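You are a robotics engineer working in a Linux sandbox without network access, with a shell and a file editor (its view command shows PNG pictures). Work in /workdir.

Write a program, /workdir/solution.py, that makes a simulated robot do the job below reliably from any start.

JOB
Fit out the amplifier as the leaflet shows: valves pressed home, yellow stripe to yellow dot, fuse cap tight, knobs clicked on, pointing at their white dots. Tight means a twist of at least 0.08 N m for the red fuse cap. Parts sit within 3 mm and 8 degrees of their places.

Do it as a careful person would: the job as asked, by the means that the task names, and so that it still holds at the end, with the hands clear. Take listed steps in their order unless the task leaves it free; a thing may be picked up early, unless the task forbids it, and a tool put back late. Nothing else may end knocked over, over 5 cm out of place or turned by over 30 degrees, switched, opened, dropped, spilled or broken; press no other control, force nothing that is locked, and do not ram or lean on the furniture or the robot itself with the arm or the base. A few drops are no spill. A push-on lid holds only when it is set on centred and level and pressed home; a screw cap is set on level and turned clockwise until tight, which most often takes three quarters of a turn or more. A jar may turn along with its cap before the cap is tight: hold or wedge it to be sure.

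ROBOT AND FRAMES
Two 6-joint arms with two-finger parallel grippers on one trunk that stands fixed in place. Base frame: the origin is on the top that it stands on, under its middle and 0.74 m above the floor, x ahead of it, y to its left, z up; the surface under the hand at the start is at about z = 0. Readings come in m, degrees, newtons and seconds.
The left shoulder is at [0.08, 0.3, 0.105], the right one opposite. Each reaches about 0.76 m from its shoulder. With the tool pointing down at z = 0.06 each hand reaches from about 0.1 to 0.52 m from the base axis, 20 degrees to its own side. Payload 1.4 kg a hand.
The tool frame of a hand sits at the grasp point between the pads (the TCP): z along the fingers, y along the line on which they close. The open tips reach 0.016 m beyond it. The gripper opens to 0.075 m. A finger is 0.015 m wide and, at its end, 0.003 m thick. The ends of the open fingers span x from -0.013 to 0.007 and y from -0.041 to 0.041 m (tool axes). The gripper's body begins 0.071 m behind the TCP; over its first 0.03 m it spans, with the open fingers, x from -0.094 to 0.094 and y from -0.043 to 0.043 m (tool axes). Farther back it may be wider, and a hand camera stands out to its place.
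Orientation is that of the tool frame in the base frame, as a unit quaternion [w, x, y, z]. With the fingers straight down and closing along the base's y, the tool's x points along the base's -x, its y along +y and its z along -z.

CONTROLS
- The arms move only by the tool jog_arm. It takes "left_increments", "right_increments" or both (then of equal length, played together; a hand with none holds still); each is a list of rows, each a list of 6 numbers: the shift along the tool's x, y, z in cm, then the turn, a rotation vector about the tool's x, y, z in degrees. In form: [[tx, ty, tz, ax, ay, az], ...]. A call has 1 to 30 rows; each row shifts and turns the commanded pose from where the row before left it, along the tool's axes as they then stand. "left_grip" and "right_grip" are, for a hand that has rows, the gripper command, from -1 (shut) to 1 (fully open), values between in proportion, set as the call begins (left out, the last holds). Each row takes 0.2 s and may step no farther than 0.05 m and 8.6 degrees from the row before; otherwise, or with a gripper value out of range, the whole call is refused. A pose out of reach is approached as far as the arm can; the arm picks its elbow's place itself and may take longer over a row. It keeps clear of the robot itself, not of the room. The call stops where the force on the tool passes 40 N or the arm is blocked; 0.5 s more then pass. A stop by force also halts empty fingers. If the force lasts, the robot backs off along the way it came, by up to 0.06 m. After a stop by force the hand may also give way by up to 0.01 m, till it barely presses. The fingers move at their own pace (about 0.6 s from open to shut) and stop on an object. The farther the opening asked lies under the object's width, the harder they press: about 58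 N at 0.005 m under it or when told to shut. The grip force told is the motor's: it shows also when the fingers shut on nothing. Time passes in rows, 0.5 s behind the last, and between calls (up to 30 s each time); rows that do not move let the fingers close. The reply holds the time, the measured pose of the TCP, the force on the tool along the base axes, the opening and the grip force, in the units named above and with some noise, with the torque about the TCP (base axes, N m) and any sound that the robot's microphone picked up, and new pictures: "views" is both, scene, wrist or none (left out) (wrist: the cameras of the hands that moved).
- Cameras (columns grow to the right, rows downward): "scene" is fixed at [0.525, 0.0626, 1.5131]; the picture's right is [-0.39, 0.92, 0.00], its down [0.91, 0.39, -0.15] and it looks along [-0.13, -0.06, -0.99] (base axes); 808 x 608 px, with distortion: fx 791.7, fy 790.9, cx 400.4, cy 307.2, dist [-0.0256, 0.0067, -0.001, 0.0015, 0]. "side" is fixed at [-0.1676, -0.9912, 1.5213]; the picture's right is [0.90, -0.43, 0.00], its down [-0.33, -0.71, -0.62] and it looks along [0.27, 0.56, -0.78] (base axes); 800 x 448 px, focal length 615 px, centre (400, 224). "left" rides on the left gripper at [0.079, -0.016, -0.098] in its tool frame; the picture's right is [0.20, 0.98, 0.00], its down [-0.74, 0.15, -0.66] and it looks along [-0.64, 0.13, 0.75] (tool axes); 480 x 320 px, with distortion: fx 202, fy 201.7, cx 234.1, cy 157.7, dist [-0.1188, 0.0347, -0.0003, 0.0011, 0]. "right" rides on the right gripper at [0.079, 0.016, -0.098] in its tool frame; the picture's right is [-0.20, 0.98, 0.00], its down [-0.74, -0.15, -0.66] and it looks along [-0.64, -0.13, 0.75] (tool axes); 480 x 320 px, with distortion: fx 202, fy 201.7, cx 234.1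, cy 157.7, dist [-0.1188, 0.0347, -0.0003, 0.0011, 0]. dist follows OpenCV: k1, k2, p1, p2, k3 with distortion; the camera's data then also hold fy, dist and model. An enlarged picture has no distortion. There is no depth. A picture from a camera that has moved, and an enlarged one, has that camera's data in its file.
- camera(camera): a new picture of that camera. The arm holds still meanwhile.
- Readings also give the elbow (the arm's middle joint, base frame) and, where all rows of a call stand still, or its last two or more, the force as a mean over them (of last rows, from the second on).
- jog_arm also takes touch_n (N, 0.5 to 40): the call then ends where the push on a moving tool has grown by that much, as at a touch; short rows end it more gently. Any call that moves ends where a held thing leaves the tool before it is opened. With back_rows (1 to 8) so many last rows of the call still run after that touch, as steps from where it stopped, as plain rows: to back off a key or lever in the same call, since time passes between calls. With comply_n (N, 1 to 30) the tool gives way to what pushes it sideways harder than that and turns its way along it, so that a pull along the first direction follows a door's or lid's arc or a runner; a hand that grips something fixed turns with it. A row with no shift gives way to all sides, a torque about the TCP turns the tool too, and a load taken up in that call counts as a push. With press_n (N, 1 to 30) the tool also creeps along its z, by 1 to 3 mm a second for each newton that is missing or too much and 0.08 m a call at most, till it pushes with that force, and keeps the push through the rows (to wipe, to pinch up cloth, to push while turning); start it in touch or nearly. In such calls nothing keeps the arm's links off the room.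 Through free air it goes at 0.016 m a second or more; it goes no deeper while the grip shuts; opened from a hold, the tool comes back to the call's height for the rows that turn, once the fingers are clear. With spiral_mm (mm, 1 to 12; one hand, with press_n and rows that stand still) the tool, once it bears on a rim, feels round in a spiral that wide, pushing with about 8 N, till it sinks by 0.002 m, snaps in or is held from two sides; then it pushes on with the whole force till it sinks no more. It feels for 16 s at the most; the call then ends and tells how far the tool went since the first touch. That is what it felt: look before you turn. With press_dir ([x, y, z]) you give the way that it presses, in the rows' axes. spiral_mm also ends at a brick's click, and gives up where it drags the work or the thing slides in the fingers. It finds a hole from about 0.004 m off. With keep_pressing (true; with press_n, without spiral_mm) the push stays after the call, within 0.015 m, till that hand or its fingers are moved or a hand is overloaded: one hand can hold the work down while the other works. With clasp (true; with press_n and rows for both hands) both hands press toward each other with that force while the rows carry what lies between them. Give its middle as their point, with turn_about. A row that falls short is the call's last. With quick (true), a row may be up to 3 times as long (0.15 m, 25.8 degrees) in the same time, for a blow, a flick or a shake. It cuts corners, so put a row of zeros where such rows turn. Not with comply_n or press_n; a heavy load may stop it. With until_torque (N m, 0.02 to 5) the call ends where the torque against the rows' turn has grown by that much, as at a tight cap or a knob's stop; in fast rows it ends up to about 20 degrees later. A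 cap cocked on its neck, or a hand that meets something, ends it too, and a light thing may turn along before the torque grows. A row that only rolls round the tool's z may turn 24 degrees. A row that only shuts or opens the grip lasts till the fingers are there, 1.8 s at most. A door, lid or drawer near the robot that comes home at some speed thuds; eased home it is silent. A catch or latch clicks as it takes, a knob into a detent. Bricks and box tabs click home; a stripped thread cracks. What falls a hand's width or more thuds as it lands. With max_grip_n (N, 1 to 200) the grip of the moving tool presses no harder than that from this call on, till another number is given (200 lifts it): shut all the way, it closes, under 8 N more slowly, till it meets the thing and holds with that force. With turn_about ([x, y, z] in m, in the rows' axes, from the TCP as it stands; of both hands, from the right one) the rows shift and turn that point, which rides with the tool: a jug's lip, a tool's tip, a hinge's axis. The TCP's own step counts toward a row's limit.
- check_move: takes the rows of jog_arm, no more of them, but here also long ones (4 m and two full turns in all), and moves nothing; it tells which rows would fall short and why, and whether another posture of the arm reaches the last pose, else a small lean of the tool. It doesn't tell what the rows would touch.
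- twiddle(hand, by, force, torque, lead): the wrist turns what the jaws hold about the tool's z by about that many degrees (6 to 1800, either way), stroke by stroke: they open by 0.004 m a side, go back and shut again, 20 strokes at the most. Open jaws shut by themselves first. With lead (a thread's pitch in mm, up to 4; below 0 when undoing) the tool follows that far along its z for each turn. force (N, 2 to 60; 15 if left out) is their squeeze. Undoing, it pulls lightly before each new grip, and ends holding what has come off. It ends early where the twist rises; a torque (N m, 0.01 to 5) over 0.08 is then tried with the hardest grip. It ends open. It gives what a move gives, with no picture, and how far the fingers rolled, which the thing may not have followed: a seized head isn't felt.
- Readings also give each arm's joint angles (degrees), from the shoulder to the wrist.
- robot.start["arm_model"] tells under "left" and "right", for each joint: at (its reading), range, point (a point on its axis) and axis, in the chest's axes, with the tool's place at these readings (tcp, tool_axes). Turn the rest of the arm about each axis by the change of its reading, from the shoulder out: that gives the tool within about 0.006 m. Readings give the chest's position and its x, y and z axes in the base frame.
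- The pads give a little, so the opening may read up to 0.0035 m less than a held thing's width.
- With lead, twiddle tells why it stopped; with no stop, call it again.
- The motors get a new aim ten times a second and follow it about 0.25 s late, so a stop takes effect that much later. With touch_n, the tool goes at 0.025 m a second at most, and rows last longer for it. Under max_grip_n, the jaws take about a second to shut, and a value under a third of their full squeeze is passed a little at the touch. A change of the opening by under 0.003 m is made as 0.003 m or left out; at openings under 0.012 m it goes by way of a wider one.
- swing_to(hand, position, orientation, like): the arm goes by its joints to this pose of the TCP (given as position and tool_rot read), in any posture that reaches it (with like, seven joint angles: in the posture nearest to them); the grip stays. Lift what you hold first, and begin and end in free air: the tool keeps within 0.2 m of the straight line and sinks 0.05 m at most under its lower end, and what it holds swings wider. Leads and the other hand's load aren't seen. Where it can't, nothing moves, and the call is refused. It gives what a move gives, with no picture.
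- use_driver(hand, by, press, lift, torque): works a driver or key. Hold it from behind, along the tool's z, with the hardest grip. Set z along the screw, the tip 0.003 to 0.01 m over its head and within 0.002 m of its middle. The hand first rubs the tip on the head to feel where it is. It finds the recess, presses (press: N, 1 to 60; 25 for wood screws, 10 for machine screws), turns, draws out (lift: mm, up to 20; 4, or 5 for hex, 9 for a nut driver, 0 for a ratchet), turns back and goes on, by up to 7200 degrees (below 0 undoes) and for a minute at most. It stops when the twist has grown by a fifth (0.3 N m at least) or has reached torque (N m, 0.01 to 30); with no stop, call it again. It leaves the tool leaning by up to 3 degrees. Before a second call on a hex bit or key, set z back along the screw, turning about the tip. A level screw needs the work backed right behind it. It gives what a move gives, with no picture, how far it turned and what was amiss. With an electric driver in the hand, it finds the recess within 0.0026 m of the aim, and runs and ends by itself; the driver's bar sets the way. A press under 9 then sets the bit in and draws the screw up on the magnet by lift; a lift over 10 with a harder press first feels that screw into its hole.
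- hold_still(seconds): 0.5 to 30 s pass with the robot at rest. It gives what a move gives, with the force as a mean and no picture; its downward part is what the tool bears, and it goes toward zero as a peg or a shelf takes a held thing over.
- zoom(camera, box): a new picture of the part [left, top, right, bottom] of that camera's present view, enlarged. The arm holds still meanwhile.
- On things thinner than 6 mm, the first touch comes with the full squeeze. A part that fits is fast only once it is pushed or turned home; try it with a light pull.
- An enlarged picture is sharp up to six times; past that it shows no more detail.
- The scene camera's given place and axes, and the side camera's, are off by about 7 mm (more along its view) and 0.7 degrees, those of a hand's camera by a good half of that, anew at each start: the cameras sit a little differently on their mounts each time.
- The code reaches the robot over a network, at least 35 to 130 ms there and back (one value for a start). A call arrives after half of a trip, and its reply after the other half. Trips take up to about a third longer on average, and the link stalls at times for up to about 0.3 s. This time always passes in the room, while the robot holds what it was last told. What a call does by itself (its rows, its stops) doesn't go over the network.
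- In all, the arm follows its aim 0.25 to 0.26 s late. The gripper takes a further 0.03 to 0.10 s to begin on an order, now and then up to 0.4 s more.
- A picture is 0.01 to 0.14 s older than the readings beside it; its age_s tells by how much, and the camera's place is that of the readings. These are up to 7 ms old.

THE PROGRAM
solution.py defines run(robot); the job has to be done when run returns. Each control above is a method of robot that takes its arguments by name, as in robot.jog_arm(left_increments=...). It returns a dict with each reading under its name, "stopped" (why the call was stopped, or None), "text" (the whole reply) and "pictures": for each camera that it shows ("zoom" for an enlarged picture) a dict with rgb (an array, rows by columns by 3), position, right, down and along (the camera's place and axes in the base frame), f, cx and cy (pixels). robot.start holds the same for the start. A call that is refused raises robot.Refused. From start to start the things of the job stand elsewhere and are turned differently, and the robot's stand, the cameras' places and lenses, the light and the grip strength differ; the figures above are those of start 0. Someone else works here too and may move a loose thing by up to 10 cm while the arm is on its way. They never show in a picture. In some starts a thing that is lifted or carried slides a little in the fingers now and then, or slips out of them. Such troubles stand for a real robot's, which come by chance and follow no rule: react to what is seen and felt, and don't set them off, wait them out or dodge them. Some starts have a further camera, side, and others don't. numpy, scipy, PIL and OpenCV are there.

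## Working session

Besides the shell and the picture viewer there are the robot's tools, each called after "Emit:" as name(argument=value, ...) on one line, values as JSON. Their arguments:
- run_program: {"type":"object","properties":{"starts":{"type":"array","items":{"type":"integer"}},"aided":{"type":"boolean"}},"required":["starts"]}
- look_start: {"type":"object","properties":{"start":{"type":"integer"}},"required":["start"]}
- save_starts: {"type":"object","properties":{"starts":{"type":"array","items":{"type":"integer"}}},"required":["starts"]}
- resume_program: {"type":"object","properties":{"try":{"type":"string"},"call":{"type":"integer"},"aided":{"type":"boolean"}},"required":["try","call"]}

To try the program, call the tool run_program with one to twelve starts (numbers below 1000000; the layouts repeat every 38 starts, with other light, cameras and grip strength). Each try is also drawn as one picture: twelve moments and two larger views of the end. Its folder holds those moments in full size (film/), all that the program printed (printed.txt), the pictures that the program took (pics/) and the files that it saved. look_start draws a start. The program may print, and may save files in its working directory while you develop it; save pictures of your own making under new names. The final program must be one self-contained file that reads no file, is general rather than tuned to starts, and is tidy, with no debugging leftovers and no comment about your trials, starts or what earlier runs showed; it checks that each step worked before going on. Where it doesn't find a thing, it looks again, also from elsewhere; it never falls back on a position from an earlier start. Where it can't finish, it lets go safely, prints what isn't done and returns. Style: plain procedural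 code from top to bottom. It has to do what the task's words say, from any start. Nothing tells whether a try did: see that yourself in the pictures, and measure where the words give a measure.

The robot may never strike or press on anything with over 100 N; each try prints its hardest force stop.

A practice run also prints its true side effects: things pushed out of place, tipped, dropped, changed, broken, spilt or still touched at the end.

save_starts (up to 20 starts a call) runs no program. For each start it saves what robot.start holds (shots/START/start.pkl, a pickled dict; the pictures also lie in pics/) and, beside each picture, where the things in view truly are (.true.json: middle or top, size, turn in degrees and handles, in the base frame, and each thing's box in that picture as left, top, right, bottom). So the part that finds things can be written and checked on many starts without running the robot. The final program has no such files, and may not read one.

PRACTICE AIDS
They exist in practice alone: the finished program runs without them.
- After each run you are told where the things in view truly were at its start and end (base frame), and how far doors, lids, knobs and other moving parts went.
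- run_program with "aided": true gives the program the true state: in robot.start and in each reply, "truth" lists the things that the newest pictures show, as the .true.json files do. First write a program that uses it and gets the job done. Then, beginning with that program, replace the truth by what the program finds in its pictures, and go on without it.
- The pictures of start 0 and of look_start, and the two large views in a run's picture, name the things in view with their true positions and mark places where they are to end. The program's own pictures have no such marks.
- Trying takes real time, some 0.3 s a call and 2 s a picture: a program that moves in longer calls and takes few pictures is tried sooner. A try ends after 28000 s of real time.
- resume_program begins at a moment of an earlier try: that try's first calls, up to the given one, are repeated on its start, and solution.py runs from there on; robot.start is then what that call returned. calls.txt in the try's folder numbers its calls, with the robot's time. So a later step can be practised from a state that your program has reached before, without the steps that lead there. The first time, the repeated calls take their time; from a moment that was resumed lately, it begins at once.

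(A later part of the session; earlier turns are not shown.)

```bash
cd /workdir; ls; wc -l src/*.py; cat tools/brief.sh
```

```text
__pycache__
data
dev
old
pics
runs
shots
solution.py
src
start0
tools
view
   203 src/a_geometry.py
   177 src/b_world.py
   227 src/c_motion.py
   276 src/d_cameras.py
   205 src/e_outline.py
   327 src/f_finding.py
   261 src/g_planning.py
   133 src/h_survey.py
   394 src/i_handling.py
    46 src/y_setup.py
   111 src/z_run.py
  2360 total
#!/bin/sh
# brief.sh <run folder> [from] [to]: one line per leg, plus anything unusual
python3 - "$@" <<'PY'
import sys,re
a=int(sys.argv[2]) if len(sys.argv)>2 else 0;b=int(sys.argv[3]) if len(sys.argv)>3 else 1e9
out=[];n=0;taps=0;last=None
for l in open(f'/workdir/runs/{sys.argv[1]}/log.txt'):
    m=re.match(r'\[(\d+)\] (.*)',l)
    if not m:
        if not l.startswith(' ') and l.strip(): out.append('\n'+l.strip()[:150])
        continue
    n=int(m[1]);t=re.sub(r' +',' ',re.sub(r'[()]','',m[2])).strip().replace('[ ','[').replace(' ]',']');w=t.split()
    if not a<=n<=b: continue
    if w[0]=='tap': taps+=1;continue
    if taps: out.append(f' T{taps}');taps=0
    if w[0]=='===': out.append(f'\n{n} {w[2]} {w[3][0]} c{w[5]} '+re.sub(r'.*lean (\d+) (\w)\w+ tilt (\d+) h (\S+) open \d+ t (\d+)',r'L\1\2 g\3/\4 t\5',t))
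    elif w[0]=='reach': out.append(f' r{w[3][1:]}')
    elif w[0]=='hold': out.append(f' h{w[1][1:]}'+(f'/{w[2][1:]}SLID' if 'SLID' in t else ''))
    elif w[0]=='put': out.append(' >'+re.sub(r'.* (\S+)\] lean (\d+) tilt (\d+)',r'z\1 L\2 g\3',t).replace('. ',' ').replace(' L0',''))
    elif w[0]=='felt': out.append(' f'+re.search(r'(\S+)\]',t)[1])
    elif w[0]=='sink': out.append(f' s{w[2]}'*(float(w[2])>=9)+'!'*('snap' in t))
    elif w[0]=='seated': out.append(f' OK{w[1][1:]} dz'+re.search(r'\[\S+ \S+ (\S+)',t)[1]+(' sp'+re.search(r'\[.*? (\S+)\]',t)[1] if 'spin' in t else ''))
    elif w[0]=='inspect': out.append(f' i:{w[1][:2]}{w[2]}'+re.search(r'\] \d?(\.\d+)',t)[1]+re.search(r'(exact|rough|unseen)',t)[1][0])
    elif w[0]=='scan':
        s=' scan:'+w[1][0]+'-'+','.join(re.findall(r"'(\w\w)",t))
        if not out or out[-1]!=s and not(w[1]!='scene' and out[-1].startswith(' scan:') and out[-1][8:]==s[8:]): out.append(s)
    elif w[0]=='turned': out.append(f' {w[1]}' if w[2]!='0' else '')
    elif w[0]=='block': out.append(f' b{w[1][1:]}')
    elif w[0] in('spin','relaxed','change','resync','lag'): pass
    else: out.append(f'\n   {n} {t[:130]}')
print(''.join(out))
PY
```

```bash
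cd /workdir; cat src/h_survey.py
```

```text
# ---------------------------------------------------------------- taking stock

PARTS = [kind for kind in STOCK if kind not in HOLES]
BELIEF = dict.fromkeys(PARTS, 0.36) | {"can": 0.45}  # the least score of a part that is truly there


def close_look(hand, item):
    return look(hand, around(corners(item), 8 * MM))


def forget(item):
    S.things, S.last_seen = [other for other in S.things if other is not item], item.pose[:3, 3]


def refute(item):
    """Forget a thing that was never there, and do not find it there again."""
    S.things = [other for other in S.things if other is not item]
    S.ghosts.append(item)


def lookouts(target, distances, flattest):
    """A hand, the nearer if it can, and safe joint readings from which its camera sees a point."""
    for count, farther, enough in ((6000, 0.0, 20), (30000, 0.08, 20), (30000, 0.16, 1)):
        for hand in nearer_first(target):
            balls, things = load_balls(hand), S.things + arm_things(OTHER[hand], parked(OTHER[hand]))
            choices = viewpoints(hand, target, (distances[0], distances[1] + farther), flattest, count, 20 * DEG)
            choices = choices[lowest(hand, choices, balls) > HEADROOM][:300]
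            choices = choices[clearance(hand, choices, balls, things) > 0.03]
            if len(choices) >= enough:
                park(OTHER[hand])
                return hand, choices
    return None, None


def inspect(item, height=0.0):
    """Look at a part from side after side till its kind, pose and mark are known; forget it if it is not there.

    Returns how well the pictures agree with it.  A doubt of its `height` may be given.
    """
    hand, choices = lookouts(middle(item), (0.2, 0.32), (65 if item.kind in VALVES else 45) * DEG)
    item.checked = True
    if not hand:
        return 0.0
    band = carry(item.pose, rings(SOLIDS[item.kind][0][2] / MM + 2, [11 if item.kind in VALVES else 17], 24))
    rays = unit(hand_camera(hand, choices)[:, None, :3, 3] - band)
    steps = band[:, None] + rays[:, :, None] * np.geomspace(3 * MM, 0.12, 12)[:, None]
    shown = np.maximum((rays * unit(band - band.mean(0))).sum(-1), 0) ** 0.5
    shown *= gap(steps, 0.0, solid_things(item), 0.0, 0.0) > -MM
    seen, views, tipped = np.zeros(len(band)), [], lean(item.pose) > 10 * DEG
    while len(views) < 4:
        weights = np.r_[1 + 20 * (item.mark == "rough"), np.ones(len(band) - 1)]  # the stripe should be at the first
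        best = (np.maximum(shown - seen, 0) @ weights - 0.7 * length(choices - S.arm[hand].aim)).argmax()
        seen = np.maximum(seen, shown[best])
        travel(hand, choices[best])
        views.append(look(hand, around(corners(item), 0.02)))
        kinds = VALVES if item.kind in VALVES and not tipped and not item.home else [item.kind]
        trials = [thing(kind, item.pose, stands_for=item) for kind in kinds]
        scores = [refit(trial, views, 2 * MM, height + slack(item) * (len(views) > 1)) for trial in trials]
        item.kind, item.pose = kinds[np.argmax(scores)], trials[np.argmax(scores)].pose
        score = max(scores) if max(scores) > 0.6 else settle(item, views, 2.5 * MM, height + slack(item))
        before = item.pose
        found = item.kind in MARKED and any([measure_spin(item, view) for view in views])
        steps = -round(heading(inverse(before) @ item.pose) / (15 * DEG))
        shown, seen = np.roll(shown, steps, 1), np.roll(seen, steps)
        to_see = shown[:, 0].max() > 0.6 > seen[0] if item.mark == "rough" else (shown - seen).max() > 0.5
        if len(views) > (tipped or score < 0.5) and (item.kind not in MARKED or item.mark == "exact" or not to_see
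                                                     or score < BELIEF[item.kind]):
            break
    if not found and (item.mark == "unseen" or seen[0] > 0.6):
        hidden = ndimage.gaussian_filter1d(seen, 3, mode="wrap").argmin()
        item.pose, item.mark = item.pose @ turn(2, hidden * 15 * DEG), "unseen"
    log('inspect', item.kind, len(views), [round(v, 2) for v in scores], round(score, 2), item.mark, getattr(item, 'profile', 0), versus(item, views[-1]))  # dev
    keep_views('insp', views if score < 0.45 or 0.2 < lean(item.pose) < 1.2 else [], item)  # dev
    if score < BELIEF[item.kind]:
        refute(item)
    return score


def scan(views):
    """Add the missing things that these views show."""
    first = not hasattr(S, 'scanned'); S.scanned = True  # dev
    find(views, HOLES, 0.4)
    find(views, PARTS, 0.5)
    if any(map(missing, VALVES)):
        find_in_holes(views)
    find(views, PARTS, 0.38, steep=True)
    keep_views('scan', views if first or views[0].camera != 'scene' else [])  # dev
    log('scan', views[0].camera, ' '.join('%s%d' % (item.kind[:2], 100 * getattr(item, 'score', 0)) for item in S.things if item.kind in PARTS and not item.checked), 'missing', [kind for kind in STOCK if missing(kind)])  # dev


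def inspect_new():
    for item in sorted((item for item in S.things if item.kind in PARTS and not item.checked), key=lambda item: -item.pose[1, 3]):
        inspect(item)


def overview(swing=125):
    """Take stock with the scene camera, the arms out of the way, and look closely at what is new; returns the view."""
    for hand in SIDE:
        park(hand, swing)
    views = [look("scene")]
    for hand in filter(lambda hand: S.arm[hand].held, SIDE):
        S.arm[hand].held.pose = held_pose(hand)
    for item in solid_things(*(arm.held for arm in S.arm.values())):
        if item.kind in STOCK and not item.home and in_sight(views[0], corners(item), solid_things(item)).mean() > 0.5:
            trial = thing(item.kind, item.pose, stands_for=item)
            score = refit(trial, [closer(views, item)], 1.5 * MM)
            if score < 0.3 or length(middle(trial) - middle(item)) > 6 * MM:
                log('gone', item.kind, round(score, 2), length(middle(trial) - middle(item)) * 1000, versus(item))  # dev
                forget(item)
    scan(views)
    if swing == 125:
        map_clutter(views[0])
    inspect_new()
    return views[0]


def survey(kinds=tuple(STOCK)):
    """Take stock; while things of these kinds are missing, look again from elsewhere."""
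    view = overview()
    if any(map(missing, kinds)):
        overview(50)
    spots = lattice(np.arange(0.08, 0.66, 0.18), np.arange(-0.6, 0.65, 0.2), [0.02])
    hidden = np.array([1 - in_sight(view, spot + rings(60, [0]), solid_things() + fixed_things()).mean() for spot in spots])
    for spot in [S.last_seen * [1, 1, 0.5], *spots[np.argsort(length(spots - S.last_seen) - 0.4 * hidden)]]:
        hand, choices = lookouts(spot, (0.3, 0.4), 45 * DEG) if any(map(missing, kinds)) else (None, None)
        if hand:
            travel(hand, choices[length(choices - S.arm[hand].aim).argmin()])
            scan([look(hand)])
            inspect_new()
    S.ghosts = S.ghosts if not any(map(missing, kinds)) else []
    map_clutter(view)
```

```bash
cd /workdir; cat src/z_run.py; cat src/i_handling.py
```

```text
def draw_back(hand):
    """Get a hand clear after a setback, and see whether it still holds its part."""
    arm = S.arm[hand]
    if arm.held:
        send(hand, [arm.aim] * 4)
        if not holds(hand, arm.route.width - 3 * MM):
            log('LOST', arm.held.kind)  # dev
            forget(arm.held)
            arm.held = None
    if arm.refuge is not None and length((tool(hand) - arm.refuge)[:3, 3]) > 6 * MM:
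        refuge, arm.refuge = arm.refuge, None
        glide(hand, refuge)


def loose(kind):
    return [item for item in S.things if item.kind == kind and not item.home]


def fetch(kind, seat):
    """Take up one of the loose parts of a kind, or first drag it clear if it is wedged."""
    inspect_new()
    if not loose(kind):
        survey([kind])
    options = [(taking_costs(item, item.pose).min(), item) for item in loose(kind)]
    # A leaning valve may topple, and a standing one is in the way of the others.
    options.sort(key=lambda option: option[0] / 2 + np.interp(lean(option[1].pose) / DEG, (5, 12, 45, 80), (0, -2, -2, 2)))
    for cost, item in options:
        route = cost > 3 and lean(item.pose) > 1.2 and plan_drag(item)
        if route and route.cost < 2 * cost:
            log('=== drag', kind, route.hand, 'cost %.1f' % route.cost, 'at', middle(item) * 100, route.move * 1000, (item.pose @ route.grip)[:3, 2], route.opening * 1000)  # dev
            return drag(route)
        route = plan(item, seat)
        if route:
            log('=== leg', kind, route.hand, 'cost %.1f' % route.cost, 'at', middle(item) * 100, 'lean', round(lean(item.pose) / DEG), item.mark, 'tilt', round(180 - lean(route.grip) / DEG), 'h', round(carry(route.grip, 7 * MM * UP)[2] * 1000), 'open', round(route.opening * 1000), 't', round(S.reply['t']))  # dev
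            return pick_up(route)
    raise Setback(f"no {NAMES[kind]} can be reached")


def fitted(kind, seat):
    return next((item for item in S.things
                 if item.home and item.kind == kind and length((item.pose - seat)[:2, 3]) < 5 * MM), None)


def fit_part(kind, seat):
    """Bring one part of a kind to a seat, with new grips where needed and a new look round after each setback."""
    trouble, setbacks = None, 0
    for _ in range(24):
        try:
            if trouble:
                for hand in SIDE:
                    draw_back(hand)
                survey([kind])
                trouble = None
            checkpoint('leg')  # dev
            holding = [arm.route for arm in S.arm.values() if arm.held]
            if holding:
                put_down(holding[0])
            elif not fitted(kind, seat):
                fetch(kind, seat)
            elif kind == "cap" and not S.tight:
                screw_on(fitted(kind, seat))
            else:
                return
        except Setback as error:
            log('SETBACK', str(error)[:150])  # dev
            trouble, setbacks = error, setbacks + 1
            if setbacks > PATIENCE:
                raise
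    raise Setback(f"no grip takes the {NAMES[kind]} to its seat")


def prepare():
    for hand in SIDE:
        rise(hand)
    find_chassis()
    for hand in SIDE:
        calibrate(hand)
        park(hand)
    checkpoint('cal')  # dev
    survey()


def withdraw(hand):
    """Put down what a hand still holds, and park it."""
    arm = S.arm[hand]
    for _ in range(4):
        try:
            draw_back(hand)
            if arm.held:
                arm.route.tries = max(arm.route.tries, 2)
                put_down(arm.route)
            return park(hand)
        except Setback as trouble:
            print(trouble)


def run(robot):
    set_up(robot)
    steps = seats()
    try:
        prepare()
        while steps:
            kind, seat = steps[0]
            fit_part(kind, S.chassis.pose @ seat)
            steps.pop(0)
    except Setback as trouble:
        print(f"Stopped: {trouble}. Not fitted: {', '.join(NAMES[kind] for kind, _ in steps)}.")
    for hand in SIDE:
        withdraw(hand)


# ---------------------------------------------------------------- taking and leaving parts

def held_pose(hand):
    return tool(hand) @ S.arm[hand].hold


def measure_hold(hand):
    """Look how the part sits in the fingers.

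    The picture tells little of depth, so the part keeps the height at which it was gripped unless it has plainly slid.
    """
    arm, item = S.arm[hand], S.arm[hand].held
    if not holds(hand, arm.route.width - 3 * MM):
        raise Setback(f"the {NAMES[item.kind]} has slipped from the fingers")
    item.pose = held_pose(hand)
    view = look(hand, around(corners(item), 0.012))
    frame = tool_at(hand, view.joints)
    level, scale, others = frame @ turn(1, arm.upward), np.repeat([MM, DEG], 3), solid_things(item)
    firm = fit_outline(thing(item.kind, frame @ arm.gripped), [view], level, scale * (1.5, 0.7, 0.05, 1, 2, 1), others)
    pivots = (0,) if firm[1] > 0.55 else (0, -20, 20, -40, 40)
    slid = max((fit_outline(thing(item.kind, frame @ turn(1, pivot * DEG) @ arm.gripped), [view], level,
                            scale * (4, 0.7, 4, 1, 9, 1), others) for pivot in pivots), key=lambda fit: fit[1])
    moved = length(carry(slid[0], CORNERS[item.kind]) - carry(firm[0], CORNERS[item.kind])).max()  # dev
    has_slid = slid[1] > max(firm[1] / 0.65, 0.45)
    item.pose = slid[0] if has_slid else firm[0]
    log('hold', round(firm[1], 2), round(slid[1], 2), 'apart %.1f' % (moved * 1000), 'SLID' * bool(has_slid), 'moved', (inverse(frame) @ item.pose - arm.gripped)[:3, 3] * 1000, to_vector(inverse(frame) @ item.pose @ inverse(arm.gripped))[3:] / DEG, 'w %.1f' % (arm.opening * 1000), versus(item, view))  # dev
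    if item.kind in MARKED:
        measure_spin(item, view)
        log('  spin', item.mark, item.profile)  # dev
    arm.hold = inverse(frame) @ item.pose
    arm.gripped = arm.hold if has_slid else arm.gripped @ turn(2, heading(inverse(arm.gripped) @ arm.hold))


def holds(hand, width):
    """Whether the fingers stand as far apart as something of this width would keep them."""
    return S.arm[hand].opening > max(width - 7 * MM, 2 * MM)


def reach_for(hand, item, grip, opening):
    """Bring the open fingers round a part, after a last look at it."""
    park(OTHER[hand])
    if opening < S.arm[hand].asked:
        set_jaws(hand, opening)
    S.shunned.append(item.pose @ grip)  # till it has worked
    travel(hand, nearest_joints(hand, backed_off(hand, item.kind, item.pose, grip)))
    set_jaws(hand, opening)
    expected, view = middle(item), close_look(hand, item)
    score = refit(item, [view], 1 * MM, slack(item))
    score = score if score > 0.55 else settle(item, [view], 1.5 * MM, slack(item))
    log('reach', item.kind, hand, round(score, 2), (middle(item) - expected) * 1000, versus(item, view))  # dev
    if score < 0.3 or length(middle(item) - expected) > 8 * MM:
        raise Setback(f"the {NAMES[item.kind]} is not where it was")
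    ready, grasp = backed_off(hand, item.kind, item.pose, grip), item.pose @ grip
    for pose in [ready] + list(between(ready, grasp, 0.02)):
        glide(hand, pose)
        miss = steer(hand, pose, FINGERTIP / 2, 1 * MM)
        if miss > 3 * MM:
            raise Setback(f"something is in the fingers' way, {miss / MM:.0f} mm off")
    S.shunned.pop()


def shut(hand, kind, width):
    """Close the fingers on a part and check that they hold it."""
    arm, opening = S.arm[hand], S.arm[hand].asked
    set_jaws(hand, 0.0, SQUEEZE[kind])
    send(hand, [arm.aim] * 2)
    if not holds(hand, width) or arm.opening > width + 4 * MM:
        log('  shut at', arm.opening * 1000)  # dev
        S.shunned.append(tool(hand))
        set_jaws(hand, opening)
        raise Setback(f"the fingers did not close on the {NAMES[kind]}")


def pick_up(route):
    hand, item, arm = route.hand, route.item, S.arm[route.hand]
    item.checked = False
    reach_for(hand, item, route.grip, route.opening)
    shut(hand, item.kind, route.width)
    if item.mark == "exact" and lean(item.pose) > 1:  # closing fingers may roll a lying valve
        item.mark = "rough"
    arm.held, arm.hold, item.checked = item, inverse(route.grip), True
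    arm.hold[[0, 2], 3] = (inverse(tool(hand)) @ item.pose)[[0, 2], 3]
    arm.gripped, arm.upward = arm.hold, np.arctan2(*tool(hand)[2, [0, 2]])
    arm.refuge, arm.route = lifted(tool(hand), 0.022), route
    glide(hand, arm.refuge)
    measure_hold(hand)


def drag(route):
    """Rest the fingertips on a lying part and draw it over the table."""
    hand, item, arm = route.hand, route.item, S.arm[route.hand]
    item.checked = False
    reach_for(hand, item, inverse(item.pose) @ lifted(item.pose @ route.grip, 5 * MM), route.opening)
    start, item.mark = item.pose @ route.grip, "unseen"
    bias = arm.aim - joints_for(hand, lifted(start, 5 * MM))[0]
    poses = lifted(shift(np.outer([0, 0, *np.linspace(0, 1, 6), 1], route.move)) @ start, -2 * MM)
    arm.refuge = None
    send(hand, [bearing(hand, pose, FINGERTIP, 5) + bias for pose in poses], 0.12)
    log('  dragged', route.move * 1000, (tool(hand) - start)[:3, 3] * 1000, S.reply[hand + '_force'])  # dev
    item.pose = shift((tool(hand) - start)[:3, 3] * [1, 1, 0]) @ item.pose
    relax(hand)
    glide(hand, lifted(tool(hand), 0.012))
    S.shunned.append(start)  # in case that the part has not come along


def hover(hand, pose):
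    """Bring the held part to a pose, and note how far the joints' aim has to lead them for that."""
    arm, target = S.arm[hand], pose @ inverse(S.arm[hand].hold)
    glide(hand, target)
    steer(hand, target, arm.hold[:3, 3])
    arm.bias = arm.aim - joints_for(hand, target)[0]


def aim_for(hand, pose, force=0.0):
    """The joint aim with which the held part, held up at a pose, presses down with a force."""
    arm = S.arm[hand]
    return bearing(hand, pose @ inverse(arm.hold), arm.hold[:3, 3], force) + arm.bias


def offset(hand, pose):
    return (held_pose(hand) - pose)[:3, 3]


def light_force(hand):
    return 1.5 if S.arm[hand].held.kind == "can" else 4


def tap(hand, pose, depth, first=()):
    """Lower the held part lightly from just over a pose to some depth under it."""
    force = light_force(hand)
    steps = ((4 * MM, 0), (4 * MM, 0), (-depth / 2, 0), (-depth, force), (-depth, force))
    send(hand, [*first] + [aim_for(hand, lifted(pose, height), push) for height, push in steps], 0.12)


def feel_height(hand, goal, ledge):
    """Touch down beside the way in to learn how low the held part truly hangs.

    The picture of the hold leaves its depth in doubt, so most of an error lies along the line of sight.
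    """
    arm = S.arm[hand]
    beside = shift(-(11 if arm.held.kind == "cap" else 8) * MM * S.chassis.pose[:3, 1]) @ lifted(goal, ledge)
    hover(hand, lifted(beside, 6 * MM))
    for lower in (0.0, 4 * MM):
        tap(hand, lifted(beside, -lower), 3 * MM)
        error = offset(hand, beside)[2] + 0.5 * MM
        log('  felt', offset(hand, beside) * 1000, S.reply[hand + '_force'])  # dev
        if error > -4 * MM - lower:
            break
    else:
        raise Setback(f"the {NAMES[arm.held.kind]} does not touch down")
    ray = unit(held_pose(hand)[:3, 3] - camera_pose(hand)[:3, 3])
    change = -error * np.r_[ray[:2] * ray[2] / (ray[2] ** 2 + 0.3), 1]
    log('  change', change * 1000, round(ray[2], 2))  # dev
    send(hand, [aim_for(hand, lifted(beside, error + 5 * MM))], 0.12)
    arm.gripped = arm.hold = shift(change @ tool(hand)[:3, :3]) @ arm.hold
    arm.upward = np.arctan2(*tool(hand)[2, [0, 2]])


def seek(hand, goal, ledge, depth):
    """Tap round about, at the likeliest place first, till the held part sinks some depth past a ledge.

    Returns the goal, moved sideways to where the part went in.
    """
    hover(hand, lifted(goal, ledge + 4 * MM))
    places = lattice(*[np.arange(-7, 7.1, 0.5) * MM] * 2, [0])
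    odds = (1 + (length(places) / (2.5 * MM)) ** 2) ** -2.5
    near = np.exp(-(length(places[:, None] - places) / (1.5 * MM)) ** 4)
    drift, aims = np.zeros(3), []
    for _ in range(20):
        target = places[(near @ odds).argmax()]
        tap(hand, shift(target - drift) @ lifted(goal, ledge), depth, aims)
        reached = offset(hand, goal) * [1, 1, 0]
        log('  tap', round(ledge * 1000), target[:2] * 1000, offset(hand, goal) * 1000, S.reply[hand + '_force'])  # dev
        if ledge - depth <= offset(hand, goal)[2] < ledge - depth / 2:  # half way in, held back by friction
            sink(hand, shift(reached) @ goal, ledge - depth - MM, 2 * light_force(hand))
        if offset(hand, goal)[2] < ledge - depth:
            return shift(reached) @ goal
        drift += 0.4 * (reached - target)
        odds *= 1 - 0.8 * np.exp(-(length(places - reached) / (1.5 * MM)) ** 4)
        aims = [aim_for(hand, shift(reached) @ lifted(goal, ledge + 5 * MM))]
    send(hand, aims, 0.12)
    raise Setback(f"the {NAMES[S.arm[hand].held.kind]} does not go in")


def sink(hand, goal, height, force):
    """Press the held part lightly toward a height over its goal; returns the height that it gets to."""
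    send(hand, [aim_for(hand, lifted(goal, height), force)] * 2, 0.12)
    log('  sink', round(height * 1000), force, offset(hand, goal) * 1000, S.reply[hand + '_force'], S.reply.get('heard', ''))  # dev
    return offset(hand, goal)[2]


def relax(hand):
    send(hand, [S.arm[hand].joints] * 2, 0.3)


def can_turn(hand, pose):
    """Whether the arm has room to turn the held part to this pose."""
    arm = S.arm[hand]
    joints, room = joints_for(hand, pose @ inverse(arm.hold))
    return (room > DEG and abs(joints[4]) < 84 * DEG
            and clearance(hand, joints[None], finger_balls(arm.opening), obstacles(hand))[0] > 0)


def find_key(hand, goal):
    """Turn a valve to and fro till the key of its spigot drops into the slot; returns the goal as then turned."""
    for angle in (0, 8, -8, -16, 16, 24, -24, -32, 32):
        tried = goal @ turn(2, angle * DEG)
        if (not angle or can_turn(hand, tried)) and sink(hand, tried, 5 * MM, 9) < 6.8 * MM:
            return tried
    S.arm[hand].held.mark = "unseen"
    raise Setback("the valve's key does not find its slot")


def centre_key(hand, goal):
    """Turn a valve lightly within its key's play; if the slot stops it early, returns the goal in the slot's middle."""
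    angles = [angle for angle in (11, -11, 18, -18, 25, -25) if can_turn(hand, goal @ turn(2, angle * DEG))]
    for angle in angles[:2] if angles[:2] == [11, -11] else angles:
        tried, way = goal @ turn(2, angle * DEG), np.sign(angle)
        sink(hand, tried, 5 * MM, 3)
        lag = way * heading(inverse(held_pose(hand)) @ tried)
        log('  key', angle, lag / DEG, S.reply[hand + '_torque'][2])  # dev
        if lag > 1.7 * DEG:
            middle_of_slot = tried @ turn(2, -way * (lag + KEY_PLAY))
            return middle_of_slot if can_turn(hand, middle_of_slot) else goal
    return goal


def press_home(hand, goal):
    """Give a valve or a knob a firm push, harder if need be, till it snaps home."""
    free = sink(hand, goal, 5 * MM * (S.arm[hand].held.kind in VALVES), 9)
    for force in (20, 25, 30, 35):
        light, firm = (aim_for(hand, lifted(goal, offset(hand, goal)[2]), push) for push in (9, force))
        try:
            send(hand, [light, firm, firm, firm, light])
        except Setback as trouble:  # the robot may end a hard push by itself
            log('  stop', force, S.clicked)  # dev
        relax(hand)
        log('  relaxed', force, S.clicked, offset(hand, goal) * 1000, to_vector(inverse(goal) @ held_pose(hand))[3:] / DEG)  # dev
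        if S.clicked or offset(hand, goal)[2] < free - 3 * MM:
            return
    raise Setback(f"the {NAMES[S.arm[hand].held.kind]} does not snap home")


def let_go(hand, opening, pose):
    """Open the fingers and draw them off the part, which stays at a pose."""
    arm, item = S.arm[hand], S.arm[hand].held
    relax(hand)
    set_jaws(hand, opening)
    arm.refuge = backed_off(hand, item.kind, held_pose(hand), inverse(arm.hold))
    arm.held, item.pose = None, pose
    glide(hand, arm.refuge)


def carry_over(hand, pose, height):
    """Take the held part to some height over a pose; returns whether it is then still held as was thought."""
    arm = S.arm[hand]
    log('put', arm.held.kind, pose[:3, 3] * 1000, 'lean', round(lean(pose) / DEG), 'tilt', round(180 - lean(arm.hold) / DEG))  # dev
    travel(hand, nearest_joints(hand, lifted(pose, height) @ inverse(arm.hold)))
    before = arm.hold
    measure_hold(hand)
    change = to_vector(arm.hold @ inverse(before))
    return length(change[:3]) < 5 * MM and length(change[3:]) < 6 * DEG


def set_aside(hand, pose, opening, regardless):
    """Leave the held part in a hole of a block or on the table; if `regardless`, even where it stops short."""
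    item, block = S.arm[hand].held, in_block(S.arm[hand].held.kind, pose)
    if block:
        trial, view = thing(block.kind, block.pose, stands_for=block), look(hand)
        score = refit(trial, [view], 1.5 * MM)
        log('  block', round(score, 2), round(colour_match(trial, [view]), 2), (trial.pose @ inverse(block.pose) @ pose - pose)[:3, 3] * 1000, versus(trial, view))  # dev
        if score < 0.18 and colour_match(block, [view]) < 0.25:
            raise Setback(f"the {block.kind} is not where it was")
        if score > 0.4:
            pose, block.pose = trial.pose @ inverse(block.pose) @ pose, trial.pose
        pose = seek(hand, pose, 13.5 * MM, 6 * MM)
    else:
        hover(hand, lifted(pose, 5 * MM))
    if sink(hand, pose, 0.0, 2.5) > 8 * MM and not regardless:
        raise Setback(f"the {NAMES[item.kind]} does not go down")
    item.checked = lean(pose) < 1 and (item.kind not in VALVES or item.mark == "exact") and not regardless
    let_go(hand, opening, shift(offset(hand, pose) * [1, 1, 0]) @ pose)


def insert(hand, seat, opening):
    """Fit the held part into its seat, let go, and check that it is there."""
    item, goal = S.arm[hand].held, seat
    ledges, S.clicked = np.array(LEDGES[item.kind]) * MM, False
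    if item.kind not in ("can", "fuse"):
        feel_height(hand, seat, ledges[0])
    if item.kind == "cap":  # it passes the fuse with room to spare
        hover(hand, lifted(seat, ledges[0] + 4 * MM))
        ledges = ledges[1:]
    for ledge in ledges:
        goal = seek(hand, goal, ledge, 3 * MM)
    if item.kind in VALVES:
        goal = centre_key(hand, find_key(hand, goal))
    elif sink(hand, goal, 0.0, 3) > 4 * MM:
        raise Setback(f"the {NAMES[item.kind]} does not go down")
    if item.kind in MARKED:
        press_home(hand, goal)
    seat, item.home = lifted(seat, -4 * MM * (item.kind == "fuse")), True
    let_go(hand, opening, seat)
    view = close_look(hand, item)
    score = refit(item, [view], 0.7 * MM, 2 * MM)
    if item.kind == "knob":
        measure_spin(item, view)
    error = to_vector(inverse(seat) @ item.pose)
    log('seated', round(score, 2), error * np.repeat([1000, 1 / DEG], 3), item.kind == 'knob' and item.profile, versus(item, view))  # dev
    if score < 0.4 or abs(error[2]) > 3 * MM or abs(error[5]) > 5 * DEG:
        item.pose = seat
        score = inspect(item, 2 * MM)
        error = to_vector(inverse(seat) @ item.pose)
        log('  again', error * np.repeat([1000, 1 / DEG], 3))  # dev
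    if score < 0.25 or abs(error[2]) > 4 * MM or (item.kind == "knob" and abs(error[5]) > 6 * DEG):
        item.home = item.checked = False
        raise Setback(f"the {NAMES[item.kind]} is not in its seat")
    item.pose = seat


def put_down(route):
    """Leave the held part in its seat if this grip allows, else where a better grip can be had."""
    route.tries += 1
    pose, seated = choose_place(route)
    if route.direct and not seated:
        S.shunned.append(route.seat @ route.grip)
        route.direct = False
    S.shunned.append(pose @ inverse(S.arm[route.hand].hold))
    if not carry_over(route.hand, pose, (LEDGES[route.item.kind][0] + 7 if seated else 20) * MM):
        log('  hold changed')  # dev
        route.tries -= 0.75  # the place is chosen anew
    elif seated:
        insert(route.hand, pose, route.width + 8 * MM)
    else:
        set_aside(route.hand, pose, route.width + 8 * MM, route.tries > 3)
    S.shunned.pop()


def stroke_for(cap):
    """The hand and the longest run of grips through which it can turn the cap clockwise."""
    grips, width, _ = grip_families("cap")[0]
    lowest_place, runs = lifted(cap.pose, HOLDER_TOP - 7 * MM - THREAD - cap.pose[2, 3]), []
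    for hand in SIDE:
        costs = grip_costs(hand, cap, lowest_place, grips, THREAD, width + 9 * MM)
        for tilt in range(grips.shape[1]):
            for first in range(STEPS):
                azimuths = (first - np.arange(16)) % STEPS
                run = costs[azimuths, tilt]
                for count in range(3, np.isfinite(np.cumsum(run)).sum() + 1):
                    runs.append((np.log(count - 1.5) - 0.3 * run[:count].max() - grips[0, tilt, 2, 2] * 2, hand, grips[azimuths[:count], tilt]))
    if not runs:
        raise Setback("there is no room to turn the fuse cap")
    return max(runs, key=lambda run: run[0])[1:]


def twist(hand, poses):
    """Turn the gripped cap through these tool poses; returns how far the hand lags and which torque it meets."""
    try:
        send(hand, [bearing(hand, pose, FINGERTIP / 2, 2) for pose in [*poses, poses[-1]]], 0.7)
    except Setback:
        return np.array([np.pi, 0.0])
    log('  lag', round(to_vector(tool(hand) @ inverse(poses[-1]))[5] / DEG, 2), S.reply[hand + '_torque'], S.reply[hand + '_grasp_force'])  # dev
    return np.array([to_vector(tool(hand) @ inverse(poses[-1]))[5], S.reply[hand + "_torque"][2]])


def screw_on(cap):
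    """Turn the cap, stroke by stroke, till it has stood against the fingers' twist in three grips running."""
    hand, grips = stroke_for(cap)
    width, seat = GRIPS["cap"][0][2] * MM, S.chassis.pose @ shift(HOLDER - 7 * MM * UP)
    reach_for(hand, cap, grips[0], width + 9 * MM)
    log('stroke', hand, 10 * (len(grips) - 1), 'tilt', np.arccos(-grips[0, 2, 2]) / DEG)  # dev
    place, turned, stands, readings = cap.pose, 0, 0, [np.zeros(2)] * 3
    while stands < 3 and turned < 1800:
        poses = lifted(place, seat[2, 3] - place[2, 3] - min((turned + 60) / 360 * LEAD, THREAD)) @ grips
        steer(hand, poses[0], FINGERTIP / 2, 1 * MM)
        shut(hand, "cap", width)
        for steps in np.array_split(np.arange(1, len(grips)), (len(grips) + 2) // 4):
            readings.append(twist(hand, poses[steps]))
            stands = (stands + 1) * (readings[-1] - np.percentile(readings, 35, 0) > [1 * DEG, 0.13]).any()
            turned += 10 * len(steps)
            if stands:
                break
        log('  turned', turned, stands)  # dev
        set_jaws(hand, width + 9 * MM)
        send(hand, joints_for(hand, poses[[*range(steps[-1], 0, -2), 0, 0]])[0], 0.8)
    glide(hand, backed_off(hand, "cap", place, grips[0]))
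    cap.pose, view = lifted(place, seat[2, 3] - place[2, 3] - THREAD), close_look(hand, cap)
    score = refit(cap, [view], 0.7 * MM, 2 * MM)
    log('screwed', round(score, 2), (cap.pose - seat)[:3, 3] * 1000, versus(cap, view))  # dev
    if stands < 3 or cap.pose[2, 3] > seat[2, 3] - THREAD / 2:
        raise Setback("the fuse cap is not tight")
    S.tight = True
```

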